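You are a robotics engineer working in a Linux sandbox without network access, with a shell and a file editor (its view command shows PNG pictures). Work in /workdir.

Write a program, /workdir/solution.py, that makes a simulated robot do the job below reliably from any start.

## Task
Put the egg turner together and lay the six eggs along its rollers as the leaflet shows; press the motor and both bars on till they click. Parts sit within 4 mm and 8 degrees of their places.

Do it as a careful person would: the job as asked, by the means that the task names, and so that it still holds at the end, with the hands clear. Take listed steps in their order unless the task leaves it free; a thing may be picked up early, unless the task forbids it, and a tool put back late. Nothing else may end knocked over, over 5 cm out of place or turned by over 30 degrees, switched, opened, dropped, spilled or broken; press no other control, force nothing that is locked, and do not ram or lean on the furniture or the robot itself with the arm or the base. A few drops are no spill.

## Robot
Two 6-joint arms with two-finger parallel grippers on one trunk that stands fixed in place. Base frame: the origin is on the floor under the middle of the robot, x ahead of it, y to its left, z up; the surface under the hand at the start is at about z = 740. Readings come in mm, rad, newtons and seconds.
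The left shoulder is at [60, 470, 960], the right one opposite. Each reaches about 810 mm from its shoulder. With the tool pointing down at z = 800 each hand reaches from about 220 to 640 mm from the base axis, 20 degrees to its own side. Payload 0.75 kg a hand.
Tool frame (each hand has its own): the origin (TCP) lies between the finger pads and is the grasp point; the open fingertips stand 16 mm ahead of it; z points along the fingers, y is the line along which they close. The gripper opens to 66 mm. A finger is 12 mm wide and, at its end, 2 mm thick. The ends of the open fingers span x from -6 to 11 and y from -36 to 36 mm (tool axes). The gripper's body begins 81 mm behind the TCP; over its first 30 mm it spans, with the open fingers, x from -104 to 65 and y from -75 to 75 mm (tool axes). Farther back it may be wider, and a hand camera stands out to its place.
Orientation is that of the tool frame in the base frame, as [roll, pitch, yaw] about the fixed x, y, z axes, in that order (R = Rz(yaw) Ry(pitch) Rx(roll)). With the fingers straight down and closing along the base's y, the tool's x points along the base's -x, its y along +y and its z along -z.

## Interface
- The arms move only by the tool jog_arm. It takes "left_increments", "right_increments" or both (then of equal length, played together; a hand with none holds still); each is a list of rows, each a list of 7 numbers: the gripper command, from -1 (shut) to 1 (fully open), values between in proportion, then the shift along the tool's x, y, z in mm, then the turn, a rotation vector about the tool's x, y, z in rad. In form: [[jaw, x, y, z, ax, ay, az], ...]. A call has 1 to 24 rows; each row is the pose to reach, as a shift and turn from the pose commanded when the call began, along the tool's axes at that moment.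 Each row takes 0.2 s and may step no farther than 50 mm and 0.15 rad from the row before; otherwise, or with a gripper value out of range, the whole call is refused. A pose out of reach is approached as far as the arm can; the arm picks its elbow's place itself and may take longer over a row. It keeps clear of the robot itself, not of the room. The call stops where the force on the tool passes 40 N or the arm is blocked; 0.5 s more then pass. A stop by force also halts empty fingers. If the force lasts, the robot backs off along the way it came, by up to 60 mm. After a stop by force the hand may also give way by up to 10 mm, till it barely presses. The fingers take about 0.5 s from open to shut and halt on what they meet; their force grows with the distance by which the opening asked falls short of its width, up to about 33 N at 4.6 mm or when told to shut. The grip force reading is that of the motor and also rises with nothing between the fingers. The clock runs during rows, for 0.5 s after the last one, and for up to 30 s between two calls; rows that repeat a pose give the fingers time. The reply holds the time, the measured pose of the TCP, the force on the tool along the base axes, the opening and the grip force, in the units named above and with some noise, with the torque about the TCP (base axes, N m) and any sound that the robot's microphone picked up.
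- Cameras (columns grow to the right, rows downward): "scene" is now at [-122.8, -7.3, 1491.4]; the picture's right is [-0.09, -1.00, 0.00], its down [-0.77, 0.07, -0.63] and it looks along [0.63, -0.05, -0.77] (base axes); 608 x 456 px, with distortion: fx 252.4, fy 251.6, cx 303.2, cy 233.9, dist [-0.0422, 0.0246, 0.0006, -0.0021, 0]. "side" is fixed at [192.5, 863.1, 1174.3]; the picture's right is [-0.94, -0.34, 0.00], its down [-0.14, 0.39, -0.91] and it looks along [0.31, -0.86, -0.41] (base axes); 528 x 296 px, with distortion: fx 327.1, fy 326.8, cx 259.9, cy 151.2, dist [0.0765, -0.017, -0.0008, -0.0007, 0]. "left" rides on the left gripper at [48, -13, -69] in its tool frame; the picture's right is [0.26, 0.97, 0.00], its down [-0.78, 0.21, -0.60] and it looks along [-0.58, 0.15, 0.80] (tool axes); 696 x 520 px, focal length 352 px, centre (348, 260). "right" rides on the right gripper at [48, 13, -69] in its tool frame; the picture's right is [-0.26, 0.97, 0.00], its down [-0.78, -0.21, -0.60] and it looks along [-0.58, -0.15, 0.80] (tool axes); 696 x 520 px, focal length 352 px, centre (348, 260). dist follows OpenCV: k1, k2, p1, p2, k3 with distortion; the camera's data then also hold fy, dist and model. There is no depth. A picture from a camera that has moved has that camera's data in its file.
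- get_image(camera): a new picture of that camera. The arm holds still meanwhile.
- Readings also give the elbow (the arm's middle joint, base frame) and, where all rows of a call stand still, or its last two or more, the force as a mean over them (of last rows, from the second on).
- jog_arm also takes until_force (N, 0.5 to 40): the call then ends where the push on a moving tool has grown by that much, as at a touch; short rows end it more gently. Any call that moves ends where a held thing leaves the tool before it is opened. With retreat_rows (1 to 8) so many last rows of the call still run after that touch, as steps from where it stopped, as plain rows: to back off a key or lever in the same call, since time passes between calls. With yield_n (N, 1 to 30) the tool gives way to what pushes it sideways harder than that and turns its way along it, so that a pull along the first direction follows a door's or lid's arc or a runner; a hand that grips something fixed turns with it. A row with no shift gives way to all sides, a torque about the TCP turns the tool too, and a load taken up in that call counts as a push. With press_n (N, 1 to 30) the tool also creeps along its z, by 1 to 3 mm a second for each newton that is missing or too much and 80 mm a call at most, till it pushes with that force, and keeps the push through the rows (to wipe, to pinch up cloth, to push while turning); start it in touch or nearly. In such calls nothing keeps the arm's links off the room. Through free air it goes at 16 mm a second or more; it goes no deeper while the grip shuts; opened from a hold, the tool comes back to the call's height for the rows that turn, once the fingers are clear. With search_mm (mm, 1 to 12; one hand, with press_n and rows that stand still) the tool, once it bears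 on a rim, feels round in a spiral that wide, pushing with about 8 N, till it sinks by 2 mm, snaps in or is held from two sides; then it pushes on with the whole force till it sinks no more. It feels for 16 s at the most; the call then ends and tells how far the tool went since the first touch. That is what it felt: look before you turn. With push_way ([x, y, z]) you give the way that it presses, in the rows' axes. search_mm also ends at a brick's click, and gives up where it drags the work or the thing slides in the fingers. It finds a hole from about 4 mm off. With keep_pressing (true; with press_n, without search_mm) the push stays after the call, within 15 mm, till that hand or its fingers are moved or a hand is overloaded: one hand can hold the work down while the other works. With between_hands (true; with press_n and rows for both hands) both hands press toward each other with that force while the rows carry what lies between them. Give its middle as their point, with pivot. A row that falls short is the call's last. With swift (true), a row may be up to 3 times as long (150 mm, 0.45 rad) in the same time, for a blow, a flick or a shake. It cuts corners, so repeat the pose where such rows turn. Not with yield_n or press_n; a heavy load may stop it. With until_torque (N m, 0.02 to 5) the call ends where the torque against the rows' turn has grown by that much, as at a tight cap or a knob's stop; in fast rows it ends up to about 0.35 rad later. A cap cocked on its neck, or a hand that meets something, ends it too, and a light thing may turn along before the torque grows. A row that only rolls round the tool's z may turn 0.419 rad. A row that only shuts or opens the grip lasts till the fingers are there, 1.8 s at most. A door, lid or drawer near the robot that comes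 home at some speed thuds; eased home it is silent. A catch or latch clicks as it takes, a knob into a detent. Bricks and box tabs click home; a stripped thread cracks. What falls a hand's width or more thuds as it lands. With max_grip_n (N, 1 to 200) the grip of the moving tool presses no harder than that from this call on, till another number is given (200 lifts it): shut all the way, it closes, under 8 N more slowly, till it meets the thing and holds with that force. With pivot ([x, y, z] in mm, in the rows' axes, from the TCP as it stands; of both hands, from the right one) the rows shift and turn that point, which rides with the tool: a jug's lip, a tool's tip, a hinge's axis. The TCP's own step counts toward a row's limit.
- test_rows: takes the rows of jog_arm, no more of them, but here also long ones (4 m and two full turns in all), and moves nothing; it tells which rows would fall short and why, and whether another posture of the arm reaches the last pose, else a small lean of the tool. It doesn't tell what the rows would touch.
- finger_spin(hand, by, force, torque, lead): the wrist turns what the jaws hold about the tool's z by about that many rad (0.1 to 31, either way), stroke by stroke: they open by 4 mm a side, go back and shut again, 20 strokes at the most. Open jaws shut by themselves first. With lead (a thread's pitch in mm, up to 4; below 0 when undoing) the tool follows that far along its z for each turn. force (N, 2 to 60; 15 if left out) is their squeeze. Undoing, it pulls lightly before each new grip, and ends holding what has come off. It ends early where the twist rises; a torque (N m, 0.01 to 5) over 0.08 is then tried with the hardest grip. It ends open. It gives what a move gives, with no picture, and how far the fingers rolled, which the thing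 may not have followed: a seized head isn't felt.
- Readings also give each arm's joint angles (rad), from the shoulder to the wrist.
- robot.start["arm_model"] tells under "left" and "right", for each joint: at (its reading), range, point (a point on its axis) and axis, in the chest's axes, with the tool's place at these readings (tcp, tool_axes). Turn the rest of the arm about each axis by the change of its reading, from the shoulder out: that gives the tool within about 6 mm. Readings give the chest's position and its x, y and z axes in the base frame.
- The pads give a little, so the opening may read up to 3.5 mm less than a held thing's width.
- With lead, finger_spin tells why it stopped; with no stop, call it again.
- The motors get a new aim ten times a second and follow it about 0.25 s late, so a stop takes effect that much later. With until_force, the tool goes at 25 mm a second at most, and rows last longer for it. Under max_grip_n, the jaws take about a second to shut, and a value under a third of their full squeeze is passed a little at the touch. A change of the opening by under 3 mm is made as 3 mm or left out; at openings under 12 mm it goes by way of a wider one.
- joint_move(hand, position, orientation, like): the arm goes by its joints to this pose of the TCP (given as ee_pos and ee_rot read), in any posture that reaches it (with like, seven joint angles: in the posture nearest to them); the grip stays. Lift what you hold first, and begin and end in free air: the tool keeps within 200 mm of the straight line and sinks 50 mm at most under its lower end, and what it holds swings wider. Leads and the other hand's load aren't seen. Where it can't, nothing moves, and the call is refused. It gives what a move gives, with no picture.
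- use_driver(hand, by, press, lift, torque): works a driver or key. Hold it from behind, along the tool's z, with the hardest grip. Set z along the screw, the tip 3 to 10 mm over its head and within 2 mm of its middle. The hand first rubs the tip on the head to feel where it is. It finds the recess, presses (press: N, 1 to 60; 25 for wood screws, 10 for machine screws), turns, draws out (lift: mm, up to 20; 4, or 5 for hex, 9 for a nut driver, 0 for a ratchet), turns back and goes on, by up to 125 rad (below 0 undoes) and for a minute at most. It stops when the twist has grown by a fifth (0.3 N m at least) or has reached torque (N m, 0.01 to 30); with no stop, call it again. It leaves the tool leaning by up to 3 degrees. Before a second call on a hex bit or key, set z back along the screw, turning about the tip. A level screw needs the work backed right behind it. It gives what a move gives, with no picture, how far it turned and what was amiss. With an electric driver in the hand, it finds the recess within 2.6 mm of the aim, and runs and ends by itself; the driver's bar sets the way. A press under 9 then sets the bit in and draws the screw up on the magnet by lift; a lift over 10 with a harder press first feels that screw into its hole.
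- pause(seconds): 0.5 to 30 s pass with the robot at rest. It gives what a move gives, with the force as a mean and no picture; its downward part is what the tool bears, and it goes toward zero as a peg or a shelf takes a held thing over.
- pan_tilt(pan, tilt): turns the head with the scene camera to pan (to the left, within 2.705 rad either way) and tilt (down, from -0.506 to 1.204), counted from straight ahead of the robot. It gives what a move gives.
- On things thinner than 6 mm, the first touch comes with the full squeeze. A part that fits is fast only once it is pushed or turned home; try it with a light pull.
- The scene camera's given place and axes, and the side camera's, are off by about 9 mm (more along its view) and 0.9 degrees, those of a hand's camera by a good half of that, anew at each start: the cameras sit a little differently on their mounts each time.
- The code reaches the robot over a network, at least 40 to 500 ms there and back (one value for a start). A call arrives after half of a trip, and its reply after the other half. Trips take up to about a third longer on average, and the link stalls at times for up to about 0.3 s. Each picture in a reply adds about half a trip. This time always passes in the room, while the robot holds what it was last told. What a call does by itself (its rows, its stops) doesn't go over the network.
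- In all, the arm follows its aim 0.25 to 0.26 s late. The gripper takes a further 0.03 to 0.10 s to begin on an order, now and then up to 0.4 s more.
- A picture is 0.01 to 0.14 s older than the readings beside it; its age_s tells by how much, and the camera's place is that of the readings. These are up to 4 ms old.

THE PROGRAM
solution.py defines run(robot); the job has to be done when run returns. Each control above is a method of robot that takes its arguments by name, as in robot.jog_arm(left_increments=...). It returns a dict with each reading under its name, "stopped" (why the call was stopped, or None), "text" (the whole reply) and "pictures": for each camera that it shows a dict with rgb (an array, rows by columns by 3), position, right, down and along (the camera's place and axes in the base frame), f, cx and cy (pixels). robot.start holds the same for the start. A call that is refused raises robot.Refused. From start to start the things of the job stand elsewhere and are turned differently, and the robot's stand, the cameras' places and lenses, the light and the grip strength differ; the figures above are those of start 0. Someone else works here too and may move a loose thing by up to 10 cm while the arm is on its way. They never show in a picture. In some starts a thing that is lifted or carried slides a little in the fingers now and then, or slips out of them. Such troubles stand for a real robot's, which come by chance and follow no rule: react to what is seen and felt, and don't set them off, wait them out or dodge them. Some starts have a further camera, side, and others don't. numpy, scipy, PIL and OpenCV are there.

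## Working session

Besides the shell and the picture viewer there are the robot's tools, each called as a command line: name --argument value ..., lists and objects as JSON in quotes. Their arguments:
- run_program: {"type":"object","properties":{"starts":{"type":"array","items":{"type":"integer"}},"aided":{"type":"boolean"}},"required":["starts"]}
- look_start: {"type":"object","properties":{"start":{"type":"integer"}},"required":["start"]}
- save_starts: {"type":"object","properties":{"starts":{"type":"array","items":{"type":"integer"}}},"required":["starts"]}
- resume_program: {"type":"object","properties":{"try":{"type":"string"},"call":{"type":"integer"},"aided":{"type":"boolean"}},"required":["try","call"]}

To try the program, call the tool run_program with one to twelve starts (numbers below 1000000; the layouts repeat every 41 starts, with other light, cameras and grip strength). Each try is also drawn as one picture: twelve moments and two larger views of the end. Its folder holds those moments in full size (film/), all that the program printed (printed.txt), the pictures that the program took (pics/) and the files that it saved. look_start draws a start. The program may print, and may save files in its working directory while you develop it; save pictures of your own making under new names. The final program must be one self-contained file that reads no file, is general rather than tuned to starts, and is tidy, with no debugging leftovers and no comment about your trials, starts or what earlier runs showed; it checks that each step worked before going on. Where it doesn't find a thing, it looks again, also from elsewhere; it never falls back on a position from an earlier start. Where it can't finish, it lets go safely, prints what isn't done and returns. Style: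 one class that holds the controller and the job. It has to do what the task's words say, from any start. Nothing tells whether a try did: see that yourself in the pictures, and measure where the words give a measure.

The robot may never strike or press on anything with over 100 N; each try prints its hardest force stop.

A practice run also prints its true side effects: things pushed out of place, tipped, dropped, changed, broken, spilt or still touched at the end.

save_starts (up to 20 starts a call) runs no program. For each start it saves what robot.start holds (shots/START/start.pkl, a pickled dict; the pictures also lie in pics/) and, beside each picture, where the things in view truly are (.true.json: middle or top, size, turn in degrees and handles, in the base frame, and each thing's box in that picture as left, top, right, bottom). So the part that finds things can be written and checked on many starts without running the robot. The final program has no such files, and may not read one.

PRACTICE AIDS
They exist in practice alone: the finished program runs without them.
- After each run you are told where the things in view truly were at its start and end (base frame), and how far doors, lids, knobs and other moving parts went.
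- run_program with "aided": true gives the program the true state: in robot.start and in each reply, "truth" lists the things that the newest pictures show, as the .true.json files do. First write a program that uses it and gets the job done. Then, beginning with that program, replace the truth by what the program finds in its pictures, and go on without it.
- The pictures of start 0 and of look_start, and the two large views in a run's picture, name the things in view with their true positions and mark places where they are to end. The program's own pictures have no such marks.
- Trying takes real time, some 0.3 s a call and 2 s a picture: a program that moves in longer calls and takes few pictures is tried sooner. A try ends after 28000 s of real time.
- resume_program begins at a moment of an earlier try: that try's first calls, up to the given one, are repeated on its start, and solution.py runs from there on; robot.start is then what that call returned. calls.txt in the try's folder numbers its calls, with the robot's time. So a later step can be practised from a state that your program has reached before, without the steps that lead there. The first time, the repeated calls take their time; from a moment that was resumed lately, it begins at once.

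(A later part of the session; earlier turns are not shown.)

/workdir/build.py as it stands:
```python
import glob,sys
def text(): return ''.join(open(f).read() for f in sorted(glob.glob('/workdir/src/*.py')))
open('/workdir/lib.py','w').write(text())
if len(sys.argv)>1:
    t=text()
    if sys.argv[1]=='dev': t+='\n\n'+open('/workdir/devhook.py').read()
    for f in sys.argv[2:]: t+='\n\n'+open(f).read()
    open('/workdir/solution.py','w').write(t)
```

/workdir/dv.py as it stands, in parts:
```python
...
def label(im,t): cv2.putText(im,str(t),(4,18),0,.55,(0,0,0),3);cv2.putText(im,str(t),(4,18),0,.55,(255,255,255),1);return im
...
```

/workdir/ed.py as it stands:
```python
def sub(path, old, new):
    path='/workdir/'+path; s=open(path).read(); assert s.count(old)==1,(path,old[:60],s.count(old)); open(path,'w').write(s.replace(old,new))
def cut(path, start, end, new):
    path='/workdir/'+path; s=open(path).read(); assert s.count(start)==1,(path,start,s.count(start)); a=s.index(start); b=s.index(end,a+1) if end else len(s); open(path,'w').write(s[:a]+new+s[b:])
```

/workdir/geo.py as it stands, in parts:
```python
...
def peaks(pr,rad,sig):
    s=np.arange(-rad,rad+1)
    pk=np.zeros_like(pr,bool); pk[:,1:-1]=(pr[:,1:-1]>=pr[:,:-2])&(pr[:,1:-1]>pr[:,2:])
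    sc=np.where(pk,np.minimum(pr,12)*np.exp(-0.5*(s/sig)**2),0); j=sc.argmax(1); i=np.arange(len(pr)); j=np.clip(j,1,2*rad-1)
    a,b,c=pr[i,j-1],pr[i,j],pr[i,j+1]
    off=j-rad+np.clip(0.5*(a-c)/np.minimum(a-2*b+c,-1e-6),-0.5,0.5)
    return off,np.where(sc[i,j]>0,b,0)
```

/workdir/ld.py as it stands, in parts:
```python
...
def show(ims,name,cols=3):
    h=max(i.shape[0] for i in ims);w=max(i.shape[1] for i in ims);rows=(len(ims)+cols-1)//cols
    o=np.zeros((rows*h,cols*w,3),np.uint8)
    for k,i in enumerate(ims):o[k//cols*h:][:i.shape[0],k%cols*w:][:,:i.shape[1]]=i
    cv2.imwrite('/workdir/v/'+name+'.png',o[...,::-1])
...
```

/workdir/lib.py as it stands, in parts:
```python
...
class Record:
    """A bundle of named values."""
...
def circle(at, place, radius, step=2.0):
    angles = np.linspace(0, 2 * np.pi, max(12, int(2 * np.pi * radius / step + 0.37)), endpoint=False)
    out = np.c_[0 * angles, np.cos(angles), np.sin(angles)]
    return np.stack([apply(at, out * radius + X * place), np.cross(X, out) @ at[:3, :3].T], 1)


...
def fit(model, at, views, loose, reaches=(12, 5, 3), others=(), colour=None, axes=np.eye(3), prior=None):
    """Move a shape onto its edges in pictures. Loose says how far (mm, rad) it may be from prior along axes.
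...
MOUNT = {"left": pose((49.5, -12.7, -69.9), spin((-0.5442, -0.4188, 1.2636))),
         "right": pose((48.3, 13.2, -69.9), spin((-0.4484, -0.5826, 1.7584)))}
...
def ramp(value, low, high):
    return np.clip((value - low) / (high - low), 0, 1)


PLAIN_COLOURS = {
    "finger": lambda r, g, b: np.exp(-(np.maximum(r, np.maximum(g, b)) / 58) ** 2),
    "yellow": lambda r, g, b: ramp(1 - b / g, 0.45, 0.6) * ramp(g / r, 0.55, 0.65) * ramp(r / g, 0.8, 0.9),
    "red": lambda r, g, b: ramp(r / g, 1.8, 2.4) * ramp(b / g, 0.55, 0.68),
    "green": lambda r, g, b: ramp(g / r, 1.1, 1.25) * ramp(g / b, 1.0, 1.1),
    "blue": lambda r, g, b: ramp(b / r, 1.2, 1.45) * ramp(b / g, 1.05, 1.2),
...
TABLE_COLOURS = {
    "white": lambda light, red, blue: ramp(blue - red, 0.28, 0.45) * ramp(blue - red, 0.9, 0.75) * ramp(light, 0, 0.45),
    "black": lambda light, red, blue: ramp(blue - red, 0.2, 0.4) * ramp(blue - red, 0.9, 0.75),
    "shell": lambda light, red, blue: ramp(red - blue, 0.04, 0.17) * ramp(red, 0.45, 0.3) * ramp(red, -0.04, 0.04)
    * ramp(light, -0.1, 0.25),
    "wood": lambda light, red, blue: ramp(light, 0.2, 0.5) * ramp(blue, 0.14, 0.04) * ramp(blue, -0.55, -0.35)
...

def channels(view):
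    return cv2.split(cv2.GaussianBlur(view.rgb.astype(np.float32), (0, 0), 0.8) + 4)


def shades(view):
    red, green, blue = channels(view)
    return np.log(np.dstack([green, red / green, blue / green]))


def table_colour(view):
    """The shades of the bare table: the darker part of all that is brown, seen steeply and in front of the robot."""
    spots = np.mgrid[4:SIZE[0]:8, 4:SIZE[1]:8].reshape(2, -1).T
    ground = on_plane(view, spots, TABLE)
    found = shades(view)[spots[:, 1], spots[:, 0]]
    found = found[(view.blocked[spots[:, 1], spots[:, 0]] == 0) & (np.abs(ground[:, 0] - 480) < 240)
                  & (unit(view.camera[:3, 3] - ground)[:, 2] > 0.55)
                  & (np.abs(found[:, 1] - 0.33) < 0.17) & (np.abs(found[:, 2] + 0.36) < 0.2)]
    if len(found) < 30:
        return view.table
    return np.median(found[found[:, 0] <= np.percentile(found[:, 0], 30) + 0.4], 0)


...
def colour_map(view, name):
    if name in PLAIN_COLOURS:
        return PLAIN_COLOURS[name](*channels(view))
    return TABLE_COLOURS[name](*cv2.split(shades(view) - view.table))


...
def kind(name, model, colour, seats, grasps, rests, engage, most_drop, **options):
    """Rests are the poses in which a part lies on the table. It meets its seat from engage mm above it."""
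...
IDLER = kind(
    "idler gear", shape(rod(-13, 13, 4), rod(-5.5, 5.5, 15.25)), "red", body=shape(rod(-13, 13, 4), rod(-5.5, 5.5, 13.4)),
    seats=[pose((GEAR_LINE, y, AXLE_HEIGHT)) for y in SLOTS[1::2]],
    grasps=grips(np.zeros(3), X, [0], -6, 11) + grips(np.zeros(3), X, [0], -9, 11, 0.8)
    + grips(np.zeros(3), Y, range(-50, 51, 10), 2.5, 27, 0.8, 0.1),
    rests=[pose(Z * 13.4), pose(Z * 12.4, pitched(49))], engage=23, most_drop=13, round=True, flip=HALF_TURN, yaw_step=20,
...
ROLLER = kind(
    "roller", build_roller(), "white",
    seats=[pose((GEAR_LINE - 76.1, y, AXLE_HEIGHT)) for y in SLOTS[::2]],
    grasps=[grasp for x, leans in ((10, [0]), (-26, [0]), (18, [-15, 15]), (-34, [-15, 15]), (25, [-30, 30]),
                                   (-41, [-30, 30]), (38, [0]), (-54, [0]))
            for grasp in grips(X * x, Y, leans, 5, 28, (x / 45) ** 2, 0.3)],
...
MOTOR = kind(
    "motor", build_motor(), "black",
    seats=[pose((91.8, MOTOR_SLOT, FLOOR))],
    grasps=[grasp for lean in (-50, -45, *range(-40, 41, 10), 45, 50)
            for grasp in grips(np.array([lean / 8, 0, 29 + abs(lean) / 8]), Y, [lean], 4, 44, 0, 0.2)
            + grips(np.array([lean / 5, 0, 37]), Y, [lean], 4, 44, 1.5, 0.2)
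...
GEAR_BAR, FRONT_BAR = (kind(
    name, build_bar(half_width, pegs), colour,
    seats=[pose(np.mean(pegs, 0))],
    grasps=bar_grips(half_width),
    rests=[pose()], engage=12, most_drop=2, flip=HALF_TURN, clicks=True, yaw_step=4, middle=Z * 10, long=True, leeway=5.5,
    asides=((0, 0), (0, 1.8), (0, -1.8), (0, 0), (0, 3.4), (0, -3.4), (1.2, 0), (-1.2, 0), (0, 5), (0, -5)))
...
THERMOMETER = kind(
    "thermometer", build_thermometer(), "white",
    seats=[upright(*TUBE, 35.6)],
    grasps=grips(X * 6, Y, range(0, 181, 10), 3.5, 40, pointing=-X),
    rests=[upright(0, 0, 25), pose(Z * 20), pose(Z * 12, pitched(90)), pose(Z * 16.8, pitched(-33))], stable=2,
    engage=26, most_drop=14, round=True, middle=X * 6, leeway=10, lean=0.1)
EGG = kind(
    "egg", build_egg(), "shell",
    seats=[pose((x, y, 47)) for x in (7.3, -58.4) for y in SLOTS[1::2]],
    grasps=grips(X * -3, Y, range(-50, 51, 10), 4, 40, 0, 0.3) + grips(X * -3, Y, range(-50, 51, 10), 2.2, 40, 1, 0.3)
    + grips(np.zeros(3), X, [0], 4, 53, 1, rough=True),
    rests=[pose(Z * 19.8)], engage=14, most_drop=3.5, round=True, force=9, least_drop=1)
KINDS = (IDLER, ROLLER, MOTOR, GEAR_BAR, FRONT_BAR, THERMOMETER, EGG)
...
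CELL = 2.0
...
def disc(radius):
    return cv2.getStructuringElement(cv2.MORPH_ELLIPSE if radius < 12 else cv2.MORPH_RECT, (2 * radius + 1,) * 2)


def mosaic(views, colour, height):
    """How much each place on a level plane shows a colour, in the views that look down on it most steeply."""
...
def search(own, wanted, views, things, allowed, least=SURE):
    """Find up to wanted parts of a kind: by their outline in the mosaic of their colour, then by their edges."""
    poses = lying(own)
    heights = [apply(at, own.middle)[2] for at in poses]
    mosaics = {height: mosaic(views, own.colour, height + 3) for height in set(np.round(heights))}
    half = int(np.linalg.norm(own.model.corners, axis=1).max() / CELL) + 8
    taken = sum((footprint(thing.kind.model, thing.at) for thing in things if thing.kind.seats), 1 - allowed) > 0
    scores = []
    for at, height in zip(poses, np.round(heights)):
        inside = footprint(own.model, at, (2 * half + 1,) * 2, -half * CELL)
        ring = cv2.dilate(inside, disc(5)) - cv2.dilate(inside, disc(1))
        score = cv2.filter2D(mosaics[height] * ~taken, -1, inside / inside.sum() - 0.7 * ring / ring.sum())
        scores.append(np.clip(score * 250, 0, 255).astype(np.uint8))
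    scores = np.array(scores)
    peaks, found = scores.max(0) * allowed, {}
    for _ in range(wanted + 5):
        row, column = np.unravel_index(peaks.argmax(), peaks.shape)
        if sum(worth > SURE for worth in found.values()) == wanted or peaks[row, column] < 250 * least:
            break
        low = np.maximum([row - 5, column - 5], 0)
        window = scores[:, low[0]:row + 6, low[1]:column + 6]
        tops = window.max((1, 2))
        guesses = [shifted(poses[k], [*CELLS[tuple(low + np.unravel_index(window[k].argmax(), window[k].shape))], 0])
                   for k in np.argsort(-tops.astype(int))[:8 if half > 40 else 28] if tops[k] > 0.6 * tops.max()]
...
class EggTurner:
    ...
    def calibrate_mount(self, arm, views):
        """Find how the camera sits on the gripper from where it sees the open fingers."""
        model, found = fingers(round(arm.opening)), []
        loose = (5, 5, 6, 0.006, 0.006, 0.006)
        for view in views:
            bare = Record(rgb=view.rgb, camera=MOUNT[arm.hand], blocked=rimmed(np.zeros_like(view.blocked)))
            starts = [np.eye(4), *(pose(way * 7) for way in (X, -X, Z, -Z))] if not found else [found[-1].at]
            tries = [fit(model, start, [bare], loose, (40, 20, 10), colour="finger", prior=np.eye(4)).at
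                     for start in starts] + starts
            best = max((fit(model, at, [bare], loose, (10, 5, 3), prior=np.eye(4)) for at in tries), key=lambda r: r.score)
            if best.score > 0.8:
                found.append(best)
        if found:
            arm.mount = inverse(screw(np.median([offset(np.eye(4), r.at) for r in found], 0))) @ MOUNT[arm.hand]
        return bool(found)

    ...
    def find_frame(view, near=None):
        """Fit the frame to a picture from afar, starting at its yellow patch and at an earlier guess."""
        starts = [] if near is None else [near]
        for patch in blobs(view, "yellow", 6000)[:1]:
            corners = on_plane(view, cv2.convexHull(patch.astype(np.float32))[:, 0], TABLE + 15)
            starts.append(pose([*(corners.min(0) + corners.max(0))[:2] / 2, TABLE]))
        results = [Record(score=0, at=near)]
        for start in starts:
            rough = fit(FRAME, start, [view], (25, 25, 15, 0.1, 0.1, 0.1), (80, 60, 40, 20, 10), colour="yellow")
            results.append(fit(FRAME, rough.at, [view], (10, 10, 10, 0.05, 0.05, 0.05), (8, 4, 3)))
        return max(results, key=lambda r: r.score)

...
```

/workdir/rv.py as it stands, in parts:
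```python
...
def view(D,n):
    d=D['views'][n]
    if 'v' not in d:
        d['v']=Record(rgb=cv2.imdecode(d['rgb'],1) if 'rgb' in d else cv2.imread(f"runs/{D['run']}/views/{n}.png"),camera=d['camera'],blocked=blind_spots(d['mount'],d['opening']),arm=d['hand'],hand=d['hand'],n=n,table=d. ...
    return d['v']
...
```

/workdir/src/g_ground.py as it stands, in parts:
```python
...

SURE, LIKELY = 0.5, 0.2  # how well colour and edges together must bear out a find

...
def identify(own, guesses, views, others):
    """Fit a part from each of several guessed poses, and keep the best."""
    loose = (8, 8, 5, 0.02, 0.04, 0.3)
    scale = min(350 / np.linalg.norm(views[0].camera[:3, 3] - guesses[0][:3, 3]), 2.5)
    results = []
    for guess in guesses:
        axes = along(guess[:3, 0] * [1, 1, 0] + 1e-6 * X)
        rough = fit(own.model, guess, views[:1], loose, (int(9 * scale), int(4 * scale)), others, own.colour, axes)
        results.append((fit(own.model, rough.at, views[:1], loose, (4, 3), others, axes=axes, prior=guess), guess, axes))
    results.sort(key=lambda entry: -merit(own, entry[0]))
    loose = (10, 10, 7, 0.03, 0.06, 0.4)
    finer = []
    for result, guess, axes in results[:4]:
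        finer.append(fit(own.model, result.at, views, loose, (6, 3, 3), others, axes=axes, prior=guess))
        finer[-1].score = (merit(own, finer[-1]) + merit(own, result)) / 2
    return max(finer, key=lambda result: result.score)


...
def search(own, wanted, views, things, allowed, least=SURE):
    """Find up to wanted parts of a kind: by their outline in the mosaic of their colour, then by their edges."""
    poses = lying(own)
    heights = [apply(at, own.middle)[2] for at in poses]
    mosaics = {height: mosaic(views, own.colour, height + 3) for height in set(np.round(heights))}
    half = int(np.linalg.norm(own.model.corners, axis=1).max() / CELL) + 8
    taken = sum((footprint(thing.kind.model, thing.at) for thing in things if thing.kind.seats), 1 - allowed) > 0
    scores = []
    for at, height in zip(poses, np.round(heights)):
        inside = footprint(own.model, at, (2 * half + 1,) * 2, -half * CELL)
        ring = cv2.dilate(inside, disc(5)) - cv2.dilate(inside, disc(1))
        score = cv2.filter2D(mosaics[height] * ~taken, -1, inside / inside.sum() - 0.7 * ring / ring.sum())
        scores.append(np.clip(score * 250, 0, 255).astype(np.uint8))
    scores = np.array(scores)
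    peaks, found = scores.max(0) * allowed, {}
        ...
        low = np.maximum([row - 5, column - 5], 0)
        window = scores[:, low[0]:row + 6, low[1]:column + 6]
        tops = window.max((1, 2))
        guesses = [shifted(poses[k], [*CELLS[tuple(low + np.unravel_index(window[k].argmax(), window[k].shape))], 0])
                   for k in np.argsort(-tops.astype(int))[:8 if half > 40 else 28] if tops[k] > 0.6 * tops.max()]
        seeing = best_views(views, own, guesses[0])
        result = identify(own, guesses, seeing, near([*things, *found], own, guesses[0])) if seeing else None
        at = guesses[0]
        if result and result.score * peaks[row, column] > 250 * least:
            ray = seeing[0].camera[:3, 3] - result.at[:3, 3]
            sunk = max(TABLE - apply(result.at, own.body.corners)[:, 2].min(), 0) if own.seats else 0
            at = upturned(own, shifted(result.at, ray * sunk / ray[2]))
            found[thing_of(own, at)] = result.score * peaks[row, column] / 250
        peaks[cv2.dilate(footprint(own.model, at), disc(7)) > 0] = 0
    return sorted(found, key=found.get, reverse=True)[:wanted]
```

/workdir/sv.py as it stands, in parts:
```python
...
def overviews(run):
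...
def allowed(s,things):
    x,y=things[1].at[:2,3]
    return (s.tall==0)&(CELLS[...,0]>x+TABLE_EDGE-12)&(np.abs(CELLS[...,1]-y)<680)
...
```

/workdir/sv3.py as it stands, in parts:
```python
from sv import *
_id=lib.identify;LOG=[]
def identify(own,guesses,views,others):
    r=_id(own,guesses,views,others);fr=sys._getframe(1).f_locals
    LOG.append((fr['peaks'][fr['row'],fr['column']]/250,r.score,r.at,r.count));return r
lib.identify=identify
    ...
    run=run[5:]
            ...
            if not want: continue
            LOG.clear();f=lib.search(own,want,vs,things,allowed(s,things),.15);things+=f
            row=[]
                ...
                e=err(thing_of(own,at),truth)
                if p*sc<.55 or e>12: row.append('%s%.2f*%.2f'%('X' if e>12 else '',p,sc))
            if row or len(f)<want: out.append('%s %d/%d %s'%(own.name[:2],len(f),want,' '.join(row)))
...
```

View /workdir/v/a.png

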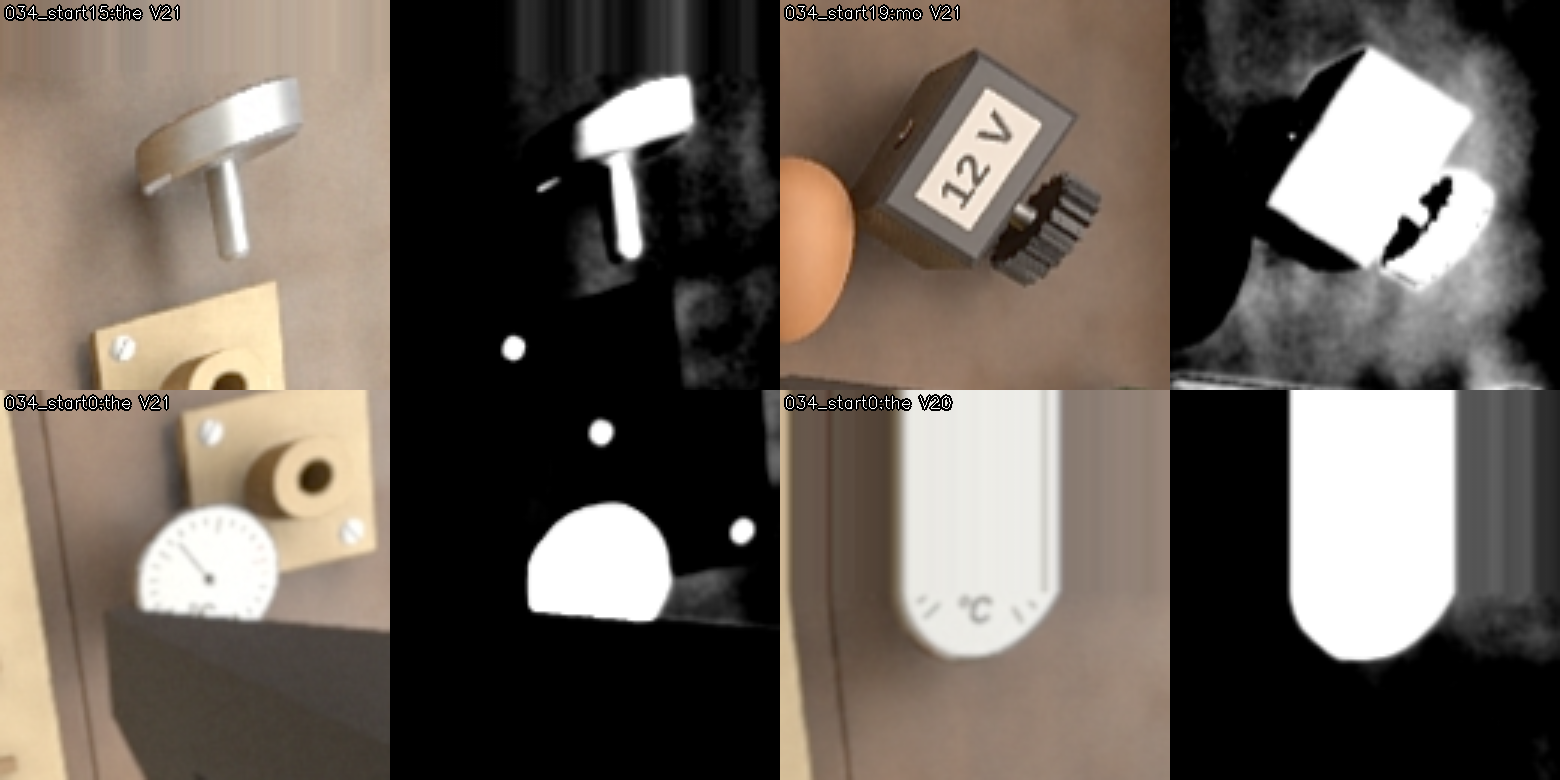

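```bash
cd /workdir && python - <<'E'
from ed import *
cut('src/e_colour.py','PLAIN_COLOURS = {','def channels(view)','''# Colours go by the logarithms of brightness, red over green and blue over green, each compared with the table's.
BROWN = np.array([4.3, 0.32, -0.36], np.float32)
COLOURS = {
    "finger": lambda light, red, blue: np.exp(-(np.exp(light + np.maximum(np.maximum(red + 0.32, blue - 0.36), 0)) / 0.79) ** 2),
    "yellow": lambda light, red, blue: ramp(blue, -0.27, -0.55) * ramp(red, 0.28, 0.12) * ramp(red, -0.53, -0.42),
    "red": lambda light, red, blue: ramp(red, 0.3, 0.58) * ramp(blue, -0.3, -0.1),
    "green": lambda light, red, blue: ramp(red, -0.39, -0.51) * ramp(blue, 0.34, 0.24),
    "blue": lambda light, red, blue: ramp(blue - red, 0.76, 0.93) * ramp(blue, 0.39, 0.51),
    "white": lambda light, red, blue: ramp(blue - red, 0.28, 0.45) * ramp(blue - red, 0.9, 0.75) * ramp(light, 0, 0.45),
    "black": lambda light, red, blue: ramp(blue - red, 0.2, 0.4) * ramp(blue - red, 0.9, 0.75),
    "shell": lambda light, red, blue: ramp(red - blue, 0.04, 0.17) * ramp(red, 0.45, 0.3) * ramp(red, -0.04, 0.04)
    * ramp(light, -0.1, 0.25),
    "wood": lambda light, red, blue: ramp(light, 0.2, 0.5) * ramp(blue, 0.14, 0.04) * ramp(blue, -0.55, -0.35)
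    * ramp(red, 0.04, -0.04) * ramp(red, -0.4, -0.25),
}


''')
cut('src/e_colour.py','def channels(view)','def table_colour','''def shades(view):
    red, green, blue = cv2.split(cv2.GaussianBlur(view.rgb.astype(np.float32), (0, 0), 0.8) + 4)
    return np.log(np.dstack([green, red / green, blue / green]))


''')
sub('src/e_colour.py','''    if name in PLAIN_COLOURS:
        return PLAIN_COLOURS[name](*channels(view))
    return TABLE_COLOURS[name](*cv2.split''','''    return COLOURS[name](*cv2.split''')
sub('src/m_arm.py','''bare = Record(rgb=view.rgb, camera=MOUNT[arm.hand], blocked''','''bare = Record(rgb=view.rgb, camera=MOUNT[arm.hand], table=BROWN, blocked''')
sub('src/m_arm.py','''        starts = [] if near is None else [near]
''','''        starts, view.table = [] if near is None else [near], table_colour(view)
''')
sub('src/g_ground.py','''    mosaics = {height: mosaic(views, own.colour, height + 3) for height in set(np.round(heights))}
''','''    broad = disc(int(np.sort(np.ptp(own.skin, axis=0))[1] / CELL * 0.3) + 8 if own.seats else 150)  # sheen spreads wider than a part
    mosaics = {height: cv2.morphologyEx(mosaic(views, own.colour, height + 3), cv2.MORPH_TOPHAT, broad)
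               for height in set(np.round(heights))}
''')
sub('src/g_ground.py','for _ in range(wanted + 5):','for _ in range(wanted + 9):')
E
python build.py; python -c "
from lib import *
for k in KINDS: print(k.name,int(np.sort(np.ptp(k.skin, axis=0))[1] / CELL * 0.3) + 8)"; (python sv3.py '033*' 1 > a.txt &  python sv3.py '034*' 2 > b.txt; wait); cat a.txt b.txt
```

```text
idler gear 12
roller 13
motor 14
wide bar 12
narrow bar 10
thermometer 13
egg 14
start10 V13 eg 6/6 0.54*0.98 0.49*0.98 0.44*1.00
start21 V12 
start3 V12 
start33 V12 eg 6/6 0.61*0.72 0.60*0.88
start39 V12 
start4 V12 eg 6/6 0.55*0.90 0.44*1.00
start7 V12 eg 6/6 X0.88*0.99 X0.86*0.99 X0.79*1.00 X0.79*0.97 X0.74*1.00 X0.70*1.00 | mo 1/1 X0.79*0.93 | th 1/1 X0.89*0.78
start9 V12 
start0 V12 
start0 V97 
start11 V16 
start11 V27 
start13 V12 
start13 V41 
start14 V13 
start14 V144 
start15 V12 eg 6/6 0.63*0.75 0.52*0.81 | th 1/1 X0.58*0.53 X0.58*0.62 X0.57*0.56 X0.56*0.53 0.53*0.85 X0.45*0.55 X0.44*0.54 X0.40*0.56 X0.32*0.51 X0.27*0.39
start15 V23 th 1/1 X0.68*0.35 X0.64*0.46 X0.60*0.52 X0.59*0.70 X0.58*0.44 X0.58*0.46 X0.55*0.67 X0.54*0.72 0.54*0.88 X0.48*0.48
start19 V12 mo 1/1 X0.66*0.48 X0.60*0.44 X0.42*0.51 X0.33*0.47 X0.32*0.47 X0.30*0.56 X0.28*0.43 X0.28*0.43 X0.27*0.57 X0.26*0.46
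start19 V24 mo 1/1 X0.74*0.43
start2 V12 
start29 V12 id 3/3 0.75*0.72 0.53*0.72
start29 V23 id 3/3 0.71*0.77 0.58*0.79 X0.18*0.63
```

```bash
cd /workdir && cat > mo2.py <<'E'
from sv import *
_id=lib.identify;LOG=[]
def identify(own,guesses,views,others):
    r=_id(own,guesses,views,others);fr=sys._getframe(1).f_locals
    LOG.append((fr['peaks'][fr['row'],fr['column']]/250,r.score,r.at,(fr['column'],fr['row']),next(iter(fr['mosaics'].values()))));return r
lib.identify=identify
ims=[]
for a in sys.argv[1:]:
    run,name,k=a.split(':')
    n,vs,things,s,truth=list(overviews(run))[int(k)]
    for own in (GEAR_BAR,FRONT_BAR,ROLLER,EGG,IDLER,MOTOR,THERMOMETER):
        want=len(own.seats)-sum(t.kind is own for t in things)
        LOG.clear();things+=lib.search(own,want,vs,things,allowed(s,things),.15) if want else []
        if own.name.startswith(name): break
    im=np.dstack([(255*LOG[0][4]).astype(np.uint8)]*3);im[...,2]=np.maximum(im[...,2],90*~allowed(s,things))
    im=cv2.resize(im,None,fx=2,fy=2)
    for p,sc,at,(c,r),_ in LOG: cv2.circle(im,(2*int(c),2*int(r)),20,(255,0,0),1);cv2.putText(im,'%.2f %.2f'%(p,sc),(2*int(c)+20,2*int(r)),0,.45,(0,255,0),1)
    ims.append(label(np.ascontiguousarray(im[80:680,200:-200]),a))
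show(ims,'a',1)
E
python mo2.py 034_start19:mo:0 034_start15:th:1
```

```text
(no output)
```

View /workdir/v/a.png

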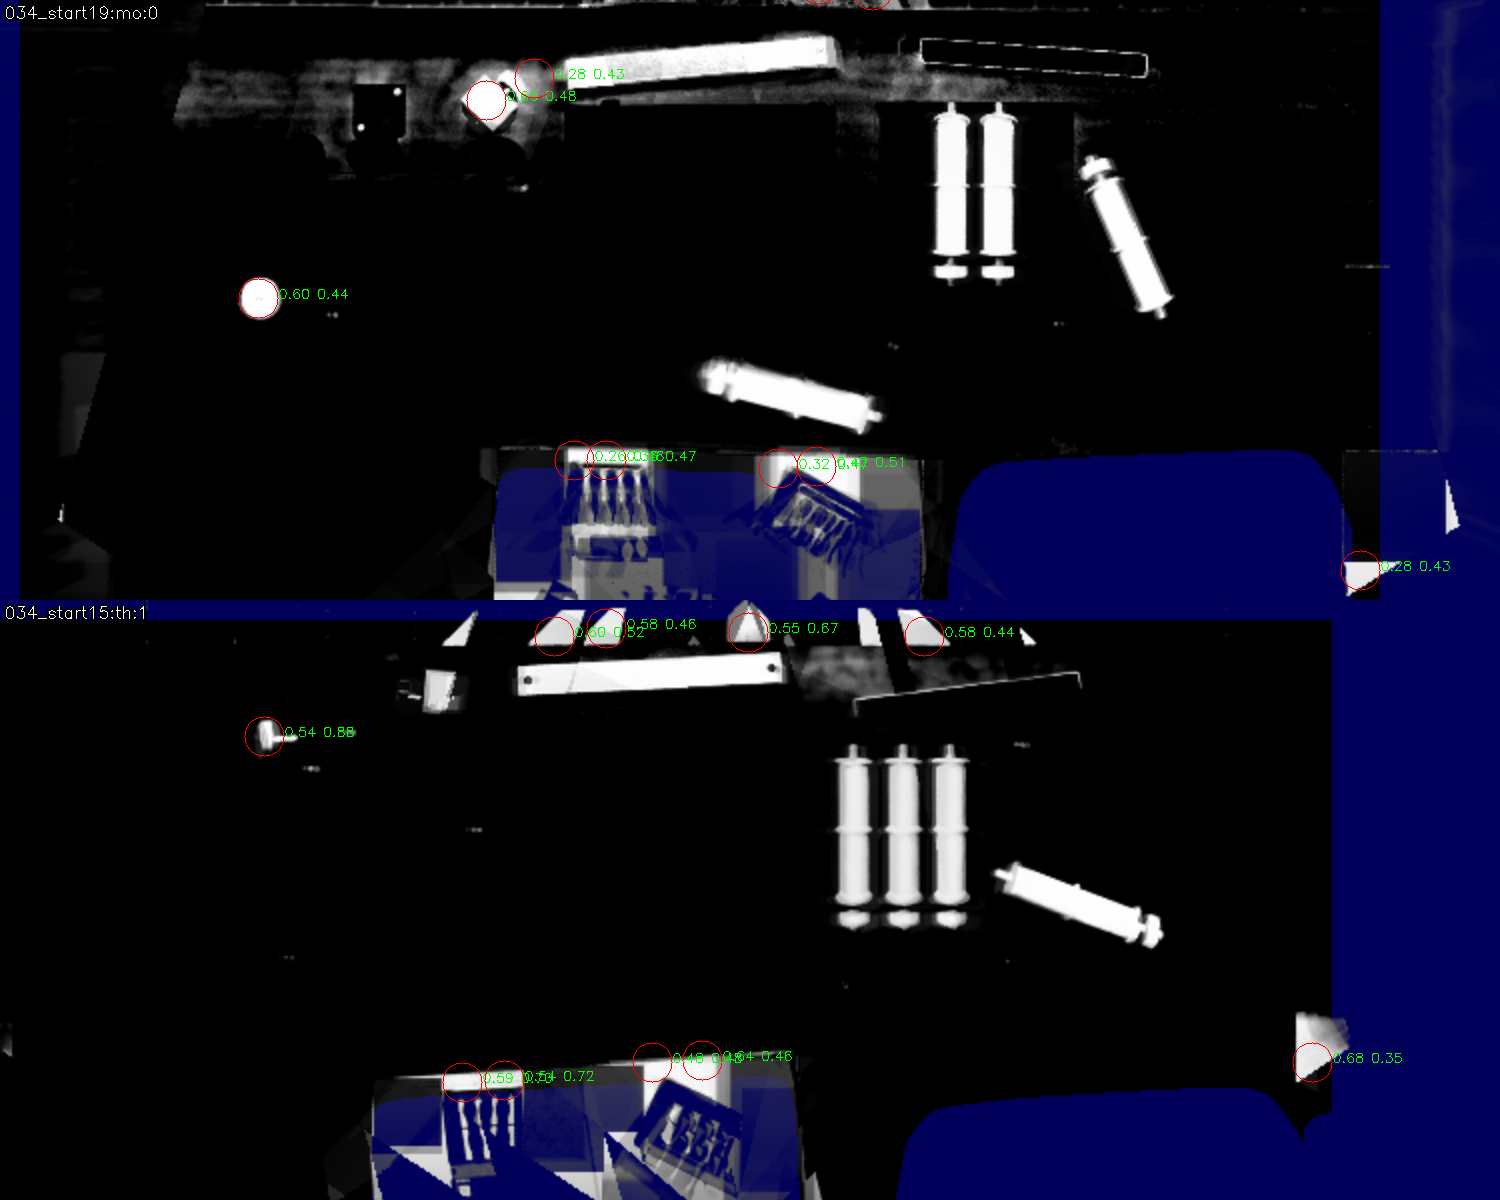

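```bash
cd /workdir && python - <<'E'
from ed import *
sub('src/g_ground.py','''    broad = disc(int(np.sort(np.ptp(own.skin, axis=0))[1] / CELL * 0.3) + 8 if own.seats else 150)  # sheen spreads wider than a part
    mosaics = {height: cv2.morphologyEx(mosaic(views, own.colour, height + 3), cv2.MORPH_TOPHAT, broad)
               for height in set(np.round(heights))}
''','''    mosaics = {height: mosaic(views, own.colour, height + 3) for height in set(np.round(heights))}
''')
sub('src/g_ground.py','if thing.kind.seats), 1 - allowed) > 0','if thing.kind.seats), np.zeros(allowed.shape)) > 0')
sub('src/g_ground.py','''        results.append((fit(own.model, rough.at, views[:1], loose, (4, 3), others, axes=axes, prior=guess), guess, axes))
''','''        for start, reaches in ((rough.at, (4, 3)), (guess, (int(6 * scale), 4, 3))):
            results.append((fit(own.model, start, views[:1], loose, reaches, others, axes=axes, prior=guess), guess, axes))
''')
sub('src/g_ground.py','results[:4]','results[:5]')
sub('src/g_ground.py','result.score * peaks[row, column] > 250','result.score ** 2 * peaks[row, column] > 250')
sub('src/g_ground.py','= result.score * peaks[row, column] / 250','= result.score ** 2 * peaks[row, column] / 250')
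sub('src/g_ground.py','SURE, LIKELY = 0.5, 0.2','SURE, LIKELY = 0.36, 0.12')
E
python build.py; sed -i 's/if p\*sc<.55 or/if p*sc*sc<.42 or/; s/,.15);things/,.12);things/' sv3.py; time (python sv3.py '033*' 3 > a.txt &  python sv3.py '034*' 3 > b.txt; wait); cat a.txt b.txt
```

```text
start10 V13 
start10 V99 eg 6/6 0.34*1.00 X0.18*0.57 X0.16*0.73 | th 1/1 X0.72*0.30 X0.58*0.54 X0.58*0.54 X0.58*0.49 X0.56*0.51 X0.56*0.61 X0.54*0.59 X0.54*0.56 X0.52*0.66 X0.48*0.57
start10 V112 
start21 V12 
start21 V74 wi 0/1  | na 0/1 
start21 V86 
start3 V12 
start3 V52 wi 0/1  | na 0/1  | eg 6/6 0.40*0.97
start3 V63 mo 1/1 X0.77*0.39
start33 V12 
start33 V72 wi 0/1 0.15*0.80 X0.15*0.40 0.15*0.75 X0.15*0.48 X0.14*0.23 X0.13*0.46 X0.12*0.44 X0.12*0.00 | eg 6/6 X0.22*0.50 X0.20*0.66 0.19*1.00 | th 1/1 X0.65*0.32 X0.59*0.41 X0.58*0.39 X0.56*0.68 X0.56*0.58 X0.54*0.47 0.53*0.52 X0.52*0.51 X0.52*0.55 X0.47*0.58
start33 V83 
start39 V12 
start39 V100 
start39 V114 
start4 V12 
start4 V58 wi 0/1  | na 1/1 0.26*1.00 0.24*0.22 0.15*0.59 | eg 5/6 X0.18*0.66 X0.17*0.77 | mo 1/1 X0.65*0.29 | th 1/1 X0.60*0.56 X0.58*0.26 X0.56*0.56 X0.56*0.46 X0.55*0.54 X0.53*0.58 X0.53*0.47 X0.51*0.45 X0.47*0.67 X0.46*0.33
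start4 V69 
start7 V12 eg 6/6 X0.88*0.99 X0.86*0.99 X0.79*1.00 X0.79*0.97 X0.74*1.00 X0.70*1.00 | mo 1/1 X0.79*0.93 | th 1/1 X0.89*0.78
start9 V12 
start9 V38 wi 1/1 X0.37*0.83 0.36*0.59 X0.26*0.43 X0.18*0.67 X0.18*0.38 X0.13*0.41 X0.12*0.51 | na 0/1  | eg 6/6 X0.29*0.69 X0.19*0.76 0.18*0.96 X0.17*0.62 0.16*1.00 | mo 1/1 X0.61*0.62 X0.59*0.24 X0.57*0.46 X0.55*0.36 X0.51*0.28 X0.50*0.28 X0.50*0.33 X0.50*0.32 X0.39*0.30 X0.36*0.45 | th 1/1 X0.83*0.64 X0.66*0.22 X0.57*0.50 X0.56*0.55 X0.56*0.51 X0.55*0.56 X0.54*0.53 X0.53*0.48 X0.52*0.51 X0.52*0.47
start9 V49 
start0 V12 
start0 V97 
start11 V16 
start11 V27 
start11 V38 wi 0/1  | na 0/1  | id 3/3 X0.84*0.77 | mo 1/1 X0.66*0.30 X0.65*0.24 X0.55*0.37 X0.54*0.50 X0.54*0.27 X0.53*0.30 X0.52*0.33 X0.48*0.36 X0.33*0.22 X0.32*0.52 | th 1/1 X0.59*0.51 X0.59*0.30 X0.58*0.45 X0.58*0.51 X0.56*0.50 X0.52*0.40 X0.51*0.54 X0.50*0.53 X0.45*0.68 X0.45*0.91
start13 V12 
start13 V41 
start13 V54 
start14 V13 
start14 V144 
start15 V12 th 1/1 X0.61*0.65 X0.59*0.59 X0.58*0.53 X0.58*0.54 X0.58*0.58 X0.58*0.48 X0.56*0.53 X0.56*0.53 X0.55*0.72 X0.54*0.55
start15 V23 th 1/1 X0.66*0.38 X0.64*0.71 X0.62*0.45 X0.62*0.44 X0.61*0.54 X0.61*0.51 X0.60*0.44 X0.59*0.52 X0.57*0.58 X0.55*0.64
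start15 V34 wi 0/1  | na 0/1  | id 3/3 0.55*0.75 X0.25*0.65 | mo 0/1 X0.67*0.26 X0.65*0.18 X0.54*0.41 X0.53*0.28 X0.53*0.30 X0.48*0.30 X0.45*0.30 X0.41*0.25 X0.41*0.30 X0.39*0.25 | th 1/1 X0.58*0.29 X0.56*0.48 X0.56*0.43 X0.56*0.45 X0.56*0.55 X0.54*0.46 X0.52*0.51 X0.51*0.54 X0.47*0.48 X0.46*0.46
start19 V12 mo 1/1 X0.66*0.48 X0.60*0.46 X0.60*0.38 X0.58*0.39 X0.57*0.48 X0.55*0.33 X0.55*0.29 X0.54*0.44 X0.50*0.33 X0.46*0.36
start19 V24 mo 1/1 X0.73*0.46
start2 V12 
start29 V12 id 3/3 0.75*0.72 0.53*0.72 X0.12*0.66
start29 V23 id 3/3 0.58*0.81
start29 V34 wi 0/1  | na 0/1  | id 3/3 X0.24*0.56 0.23*0.90 | mo 1/1 X0.69*0.23 0.68*0.76 | th 1/1 X0.58*0.22 X0.56*0.46 X0.55*0.51 X0.52*0.55 X0.52*0.46 X0.52*0.51 X0.52*0.46 X0.50*0.43 X0.48*0.62 X0.45*0.52
real	5m36.358s
user	10m35.110s
sys	0m3.071s
```

```bash
cd /workdir && wc -l src/*.py && df -h /workdir | tail -1 && ls runs | tail -20
```

```text
   161 src/a_math.py
   122 src/b_shape.py
   137 src/c_vision.py
   140 src/d_models.py
    59 src/e_colour.py
   119 src/f_kinds.py
   268 src/g_ground.py
   166 src/h_plan.py
   344 src/m_arm.py
   452 src/n_job.py
     4 src/z_run.py
  1972 total
/dev/vda        252G  8.6G   73G  11% /
029_start9
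030_start9
031_start28
032_start21
033_start10
033_start21
033_start3
033_start33
033_start39
033_start4
033_start7
033_start9
034_start0
034_start11
034_start13
034_start14
034_start15
034_start19
034_start2
034_start29
```

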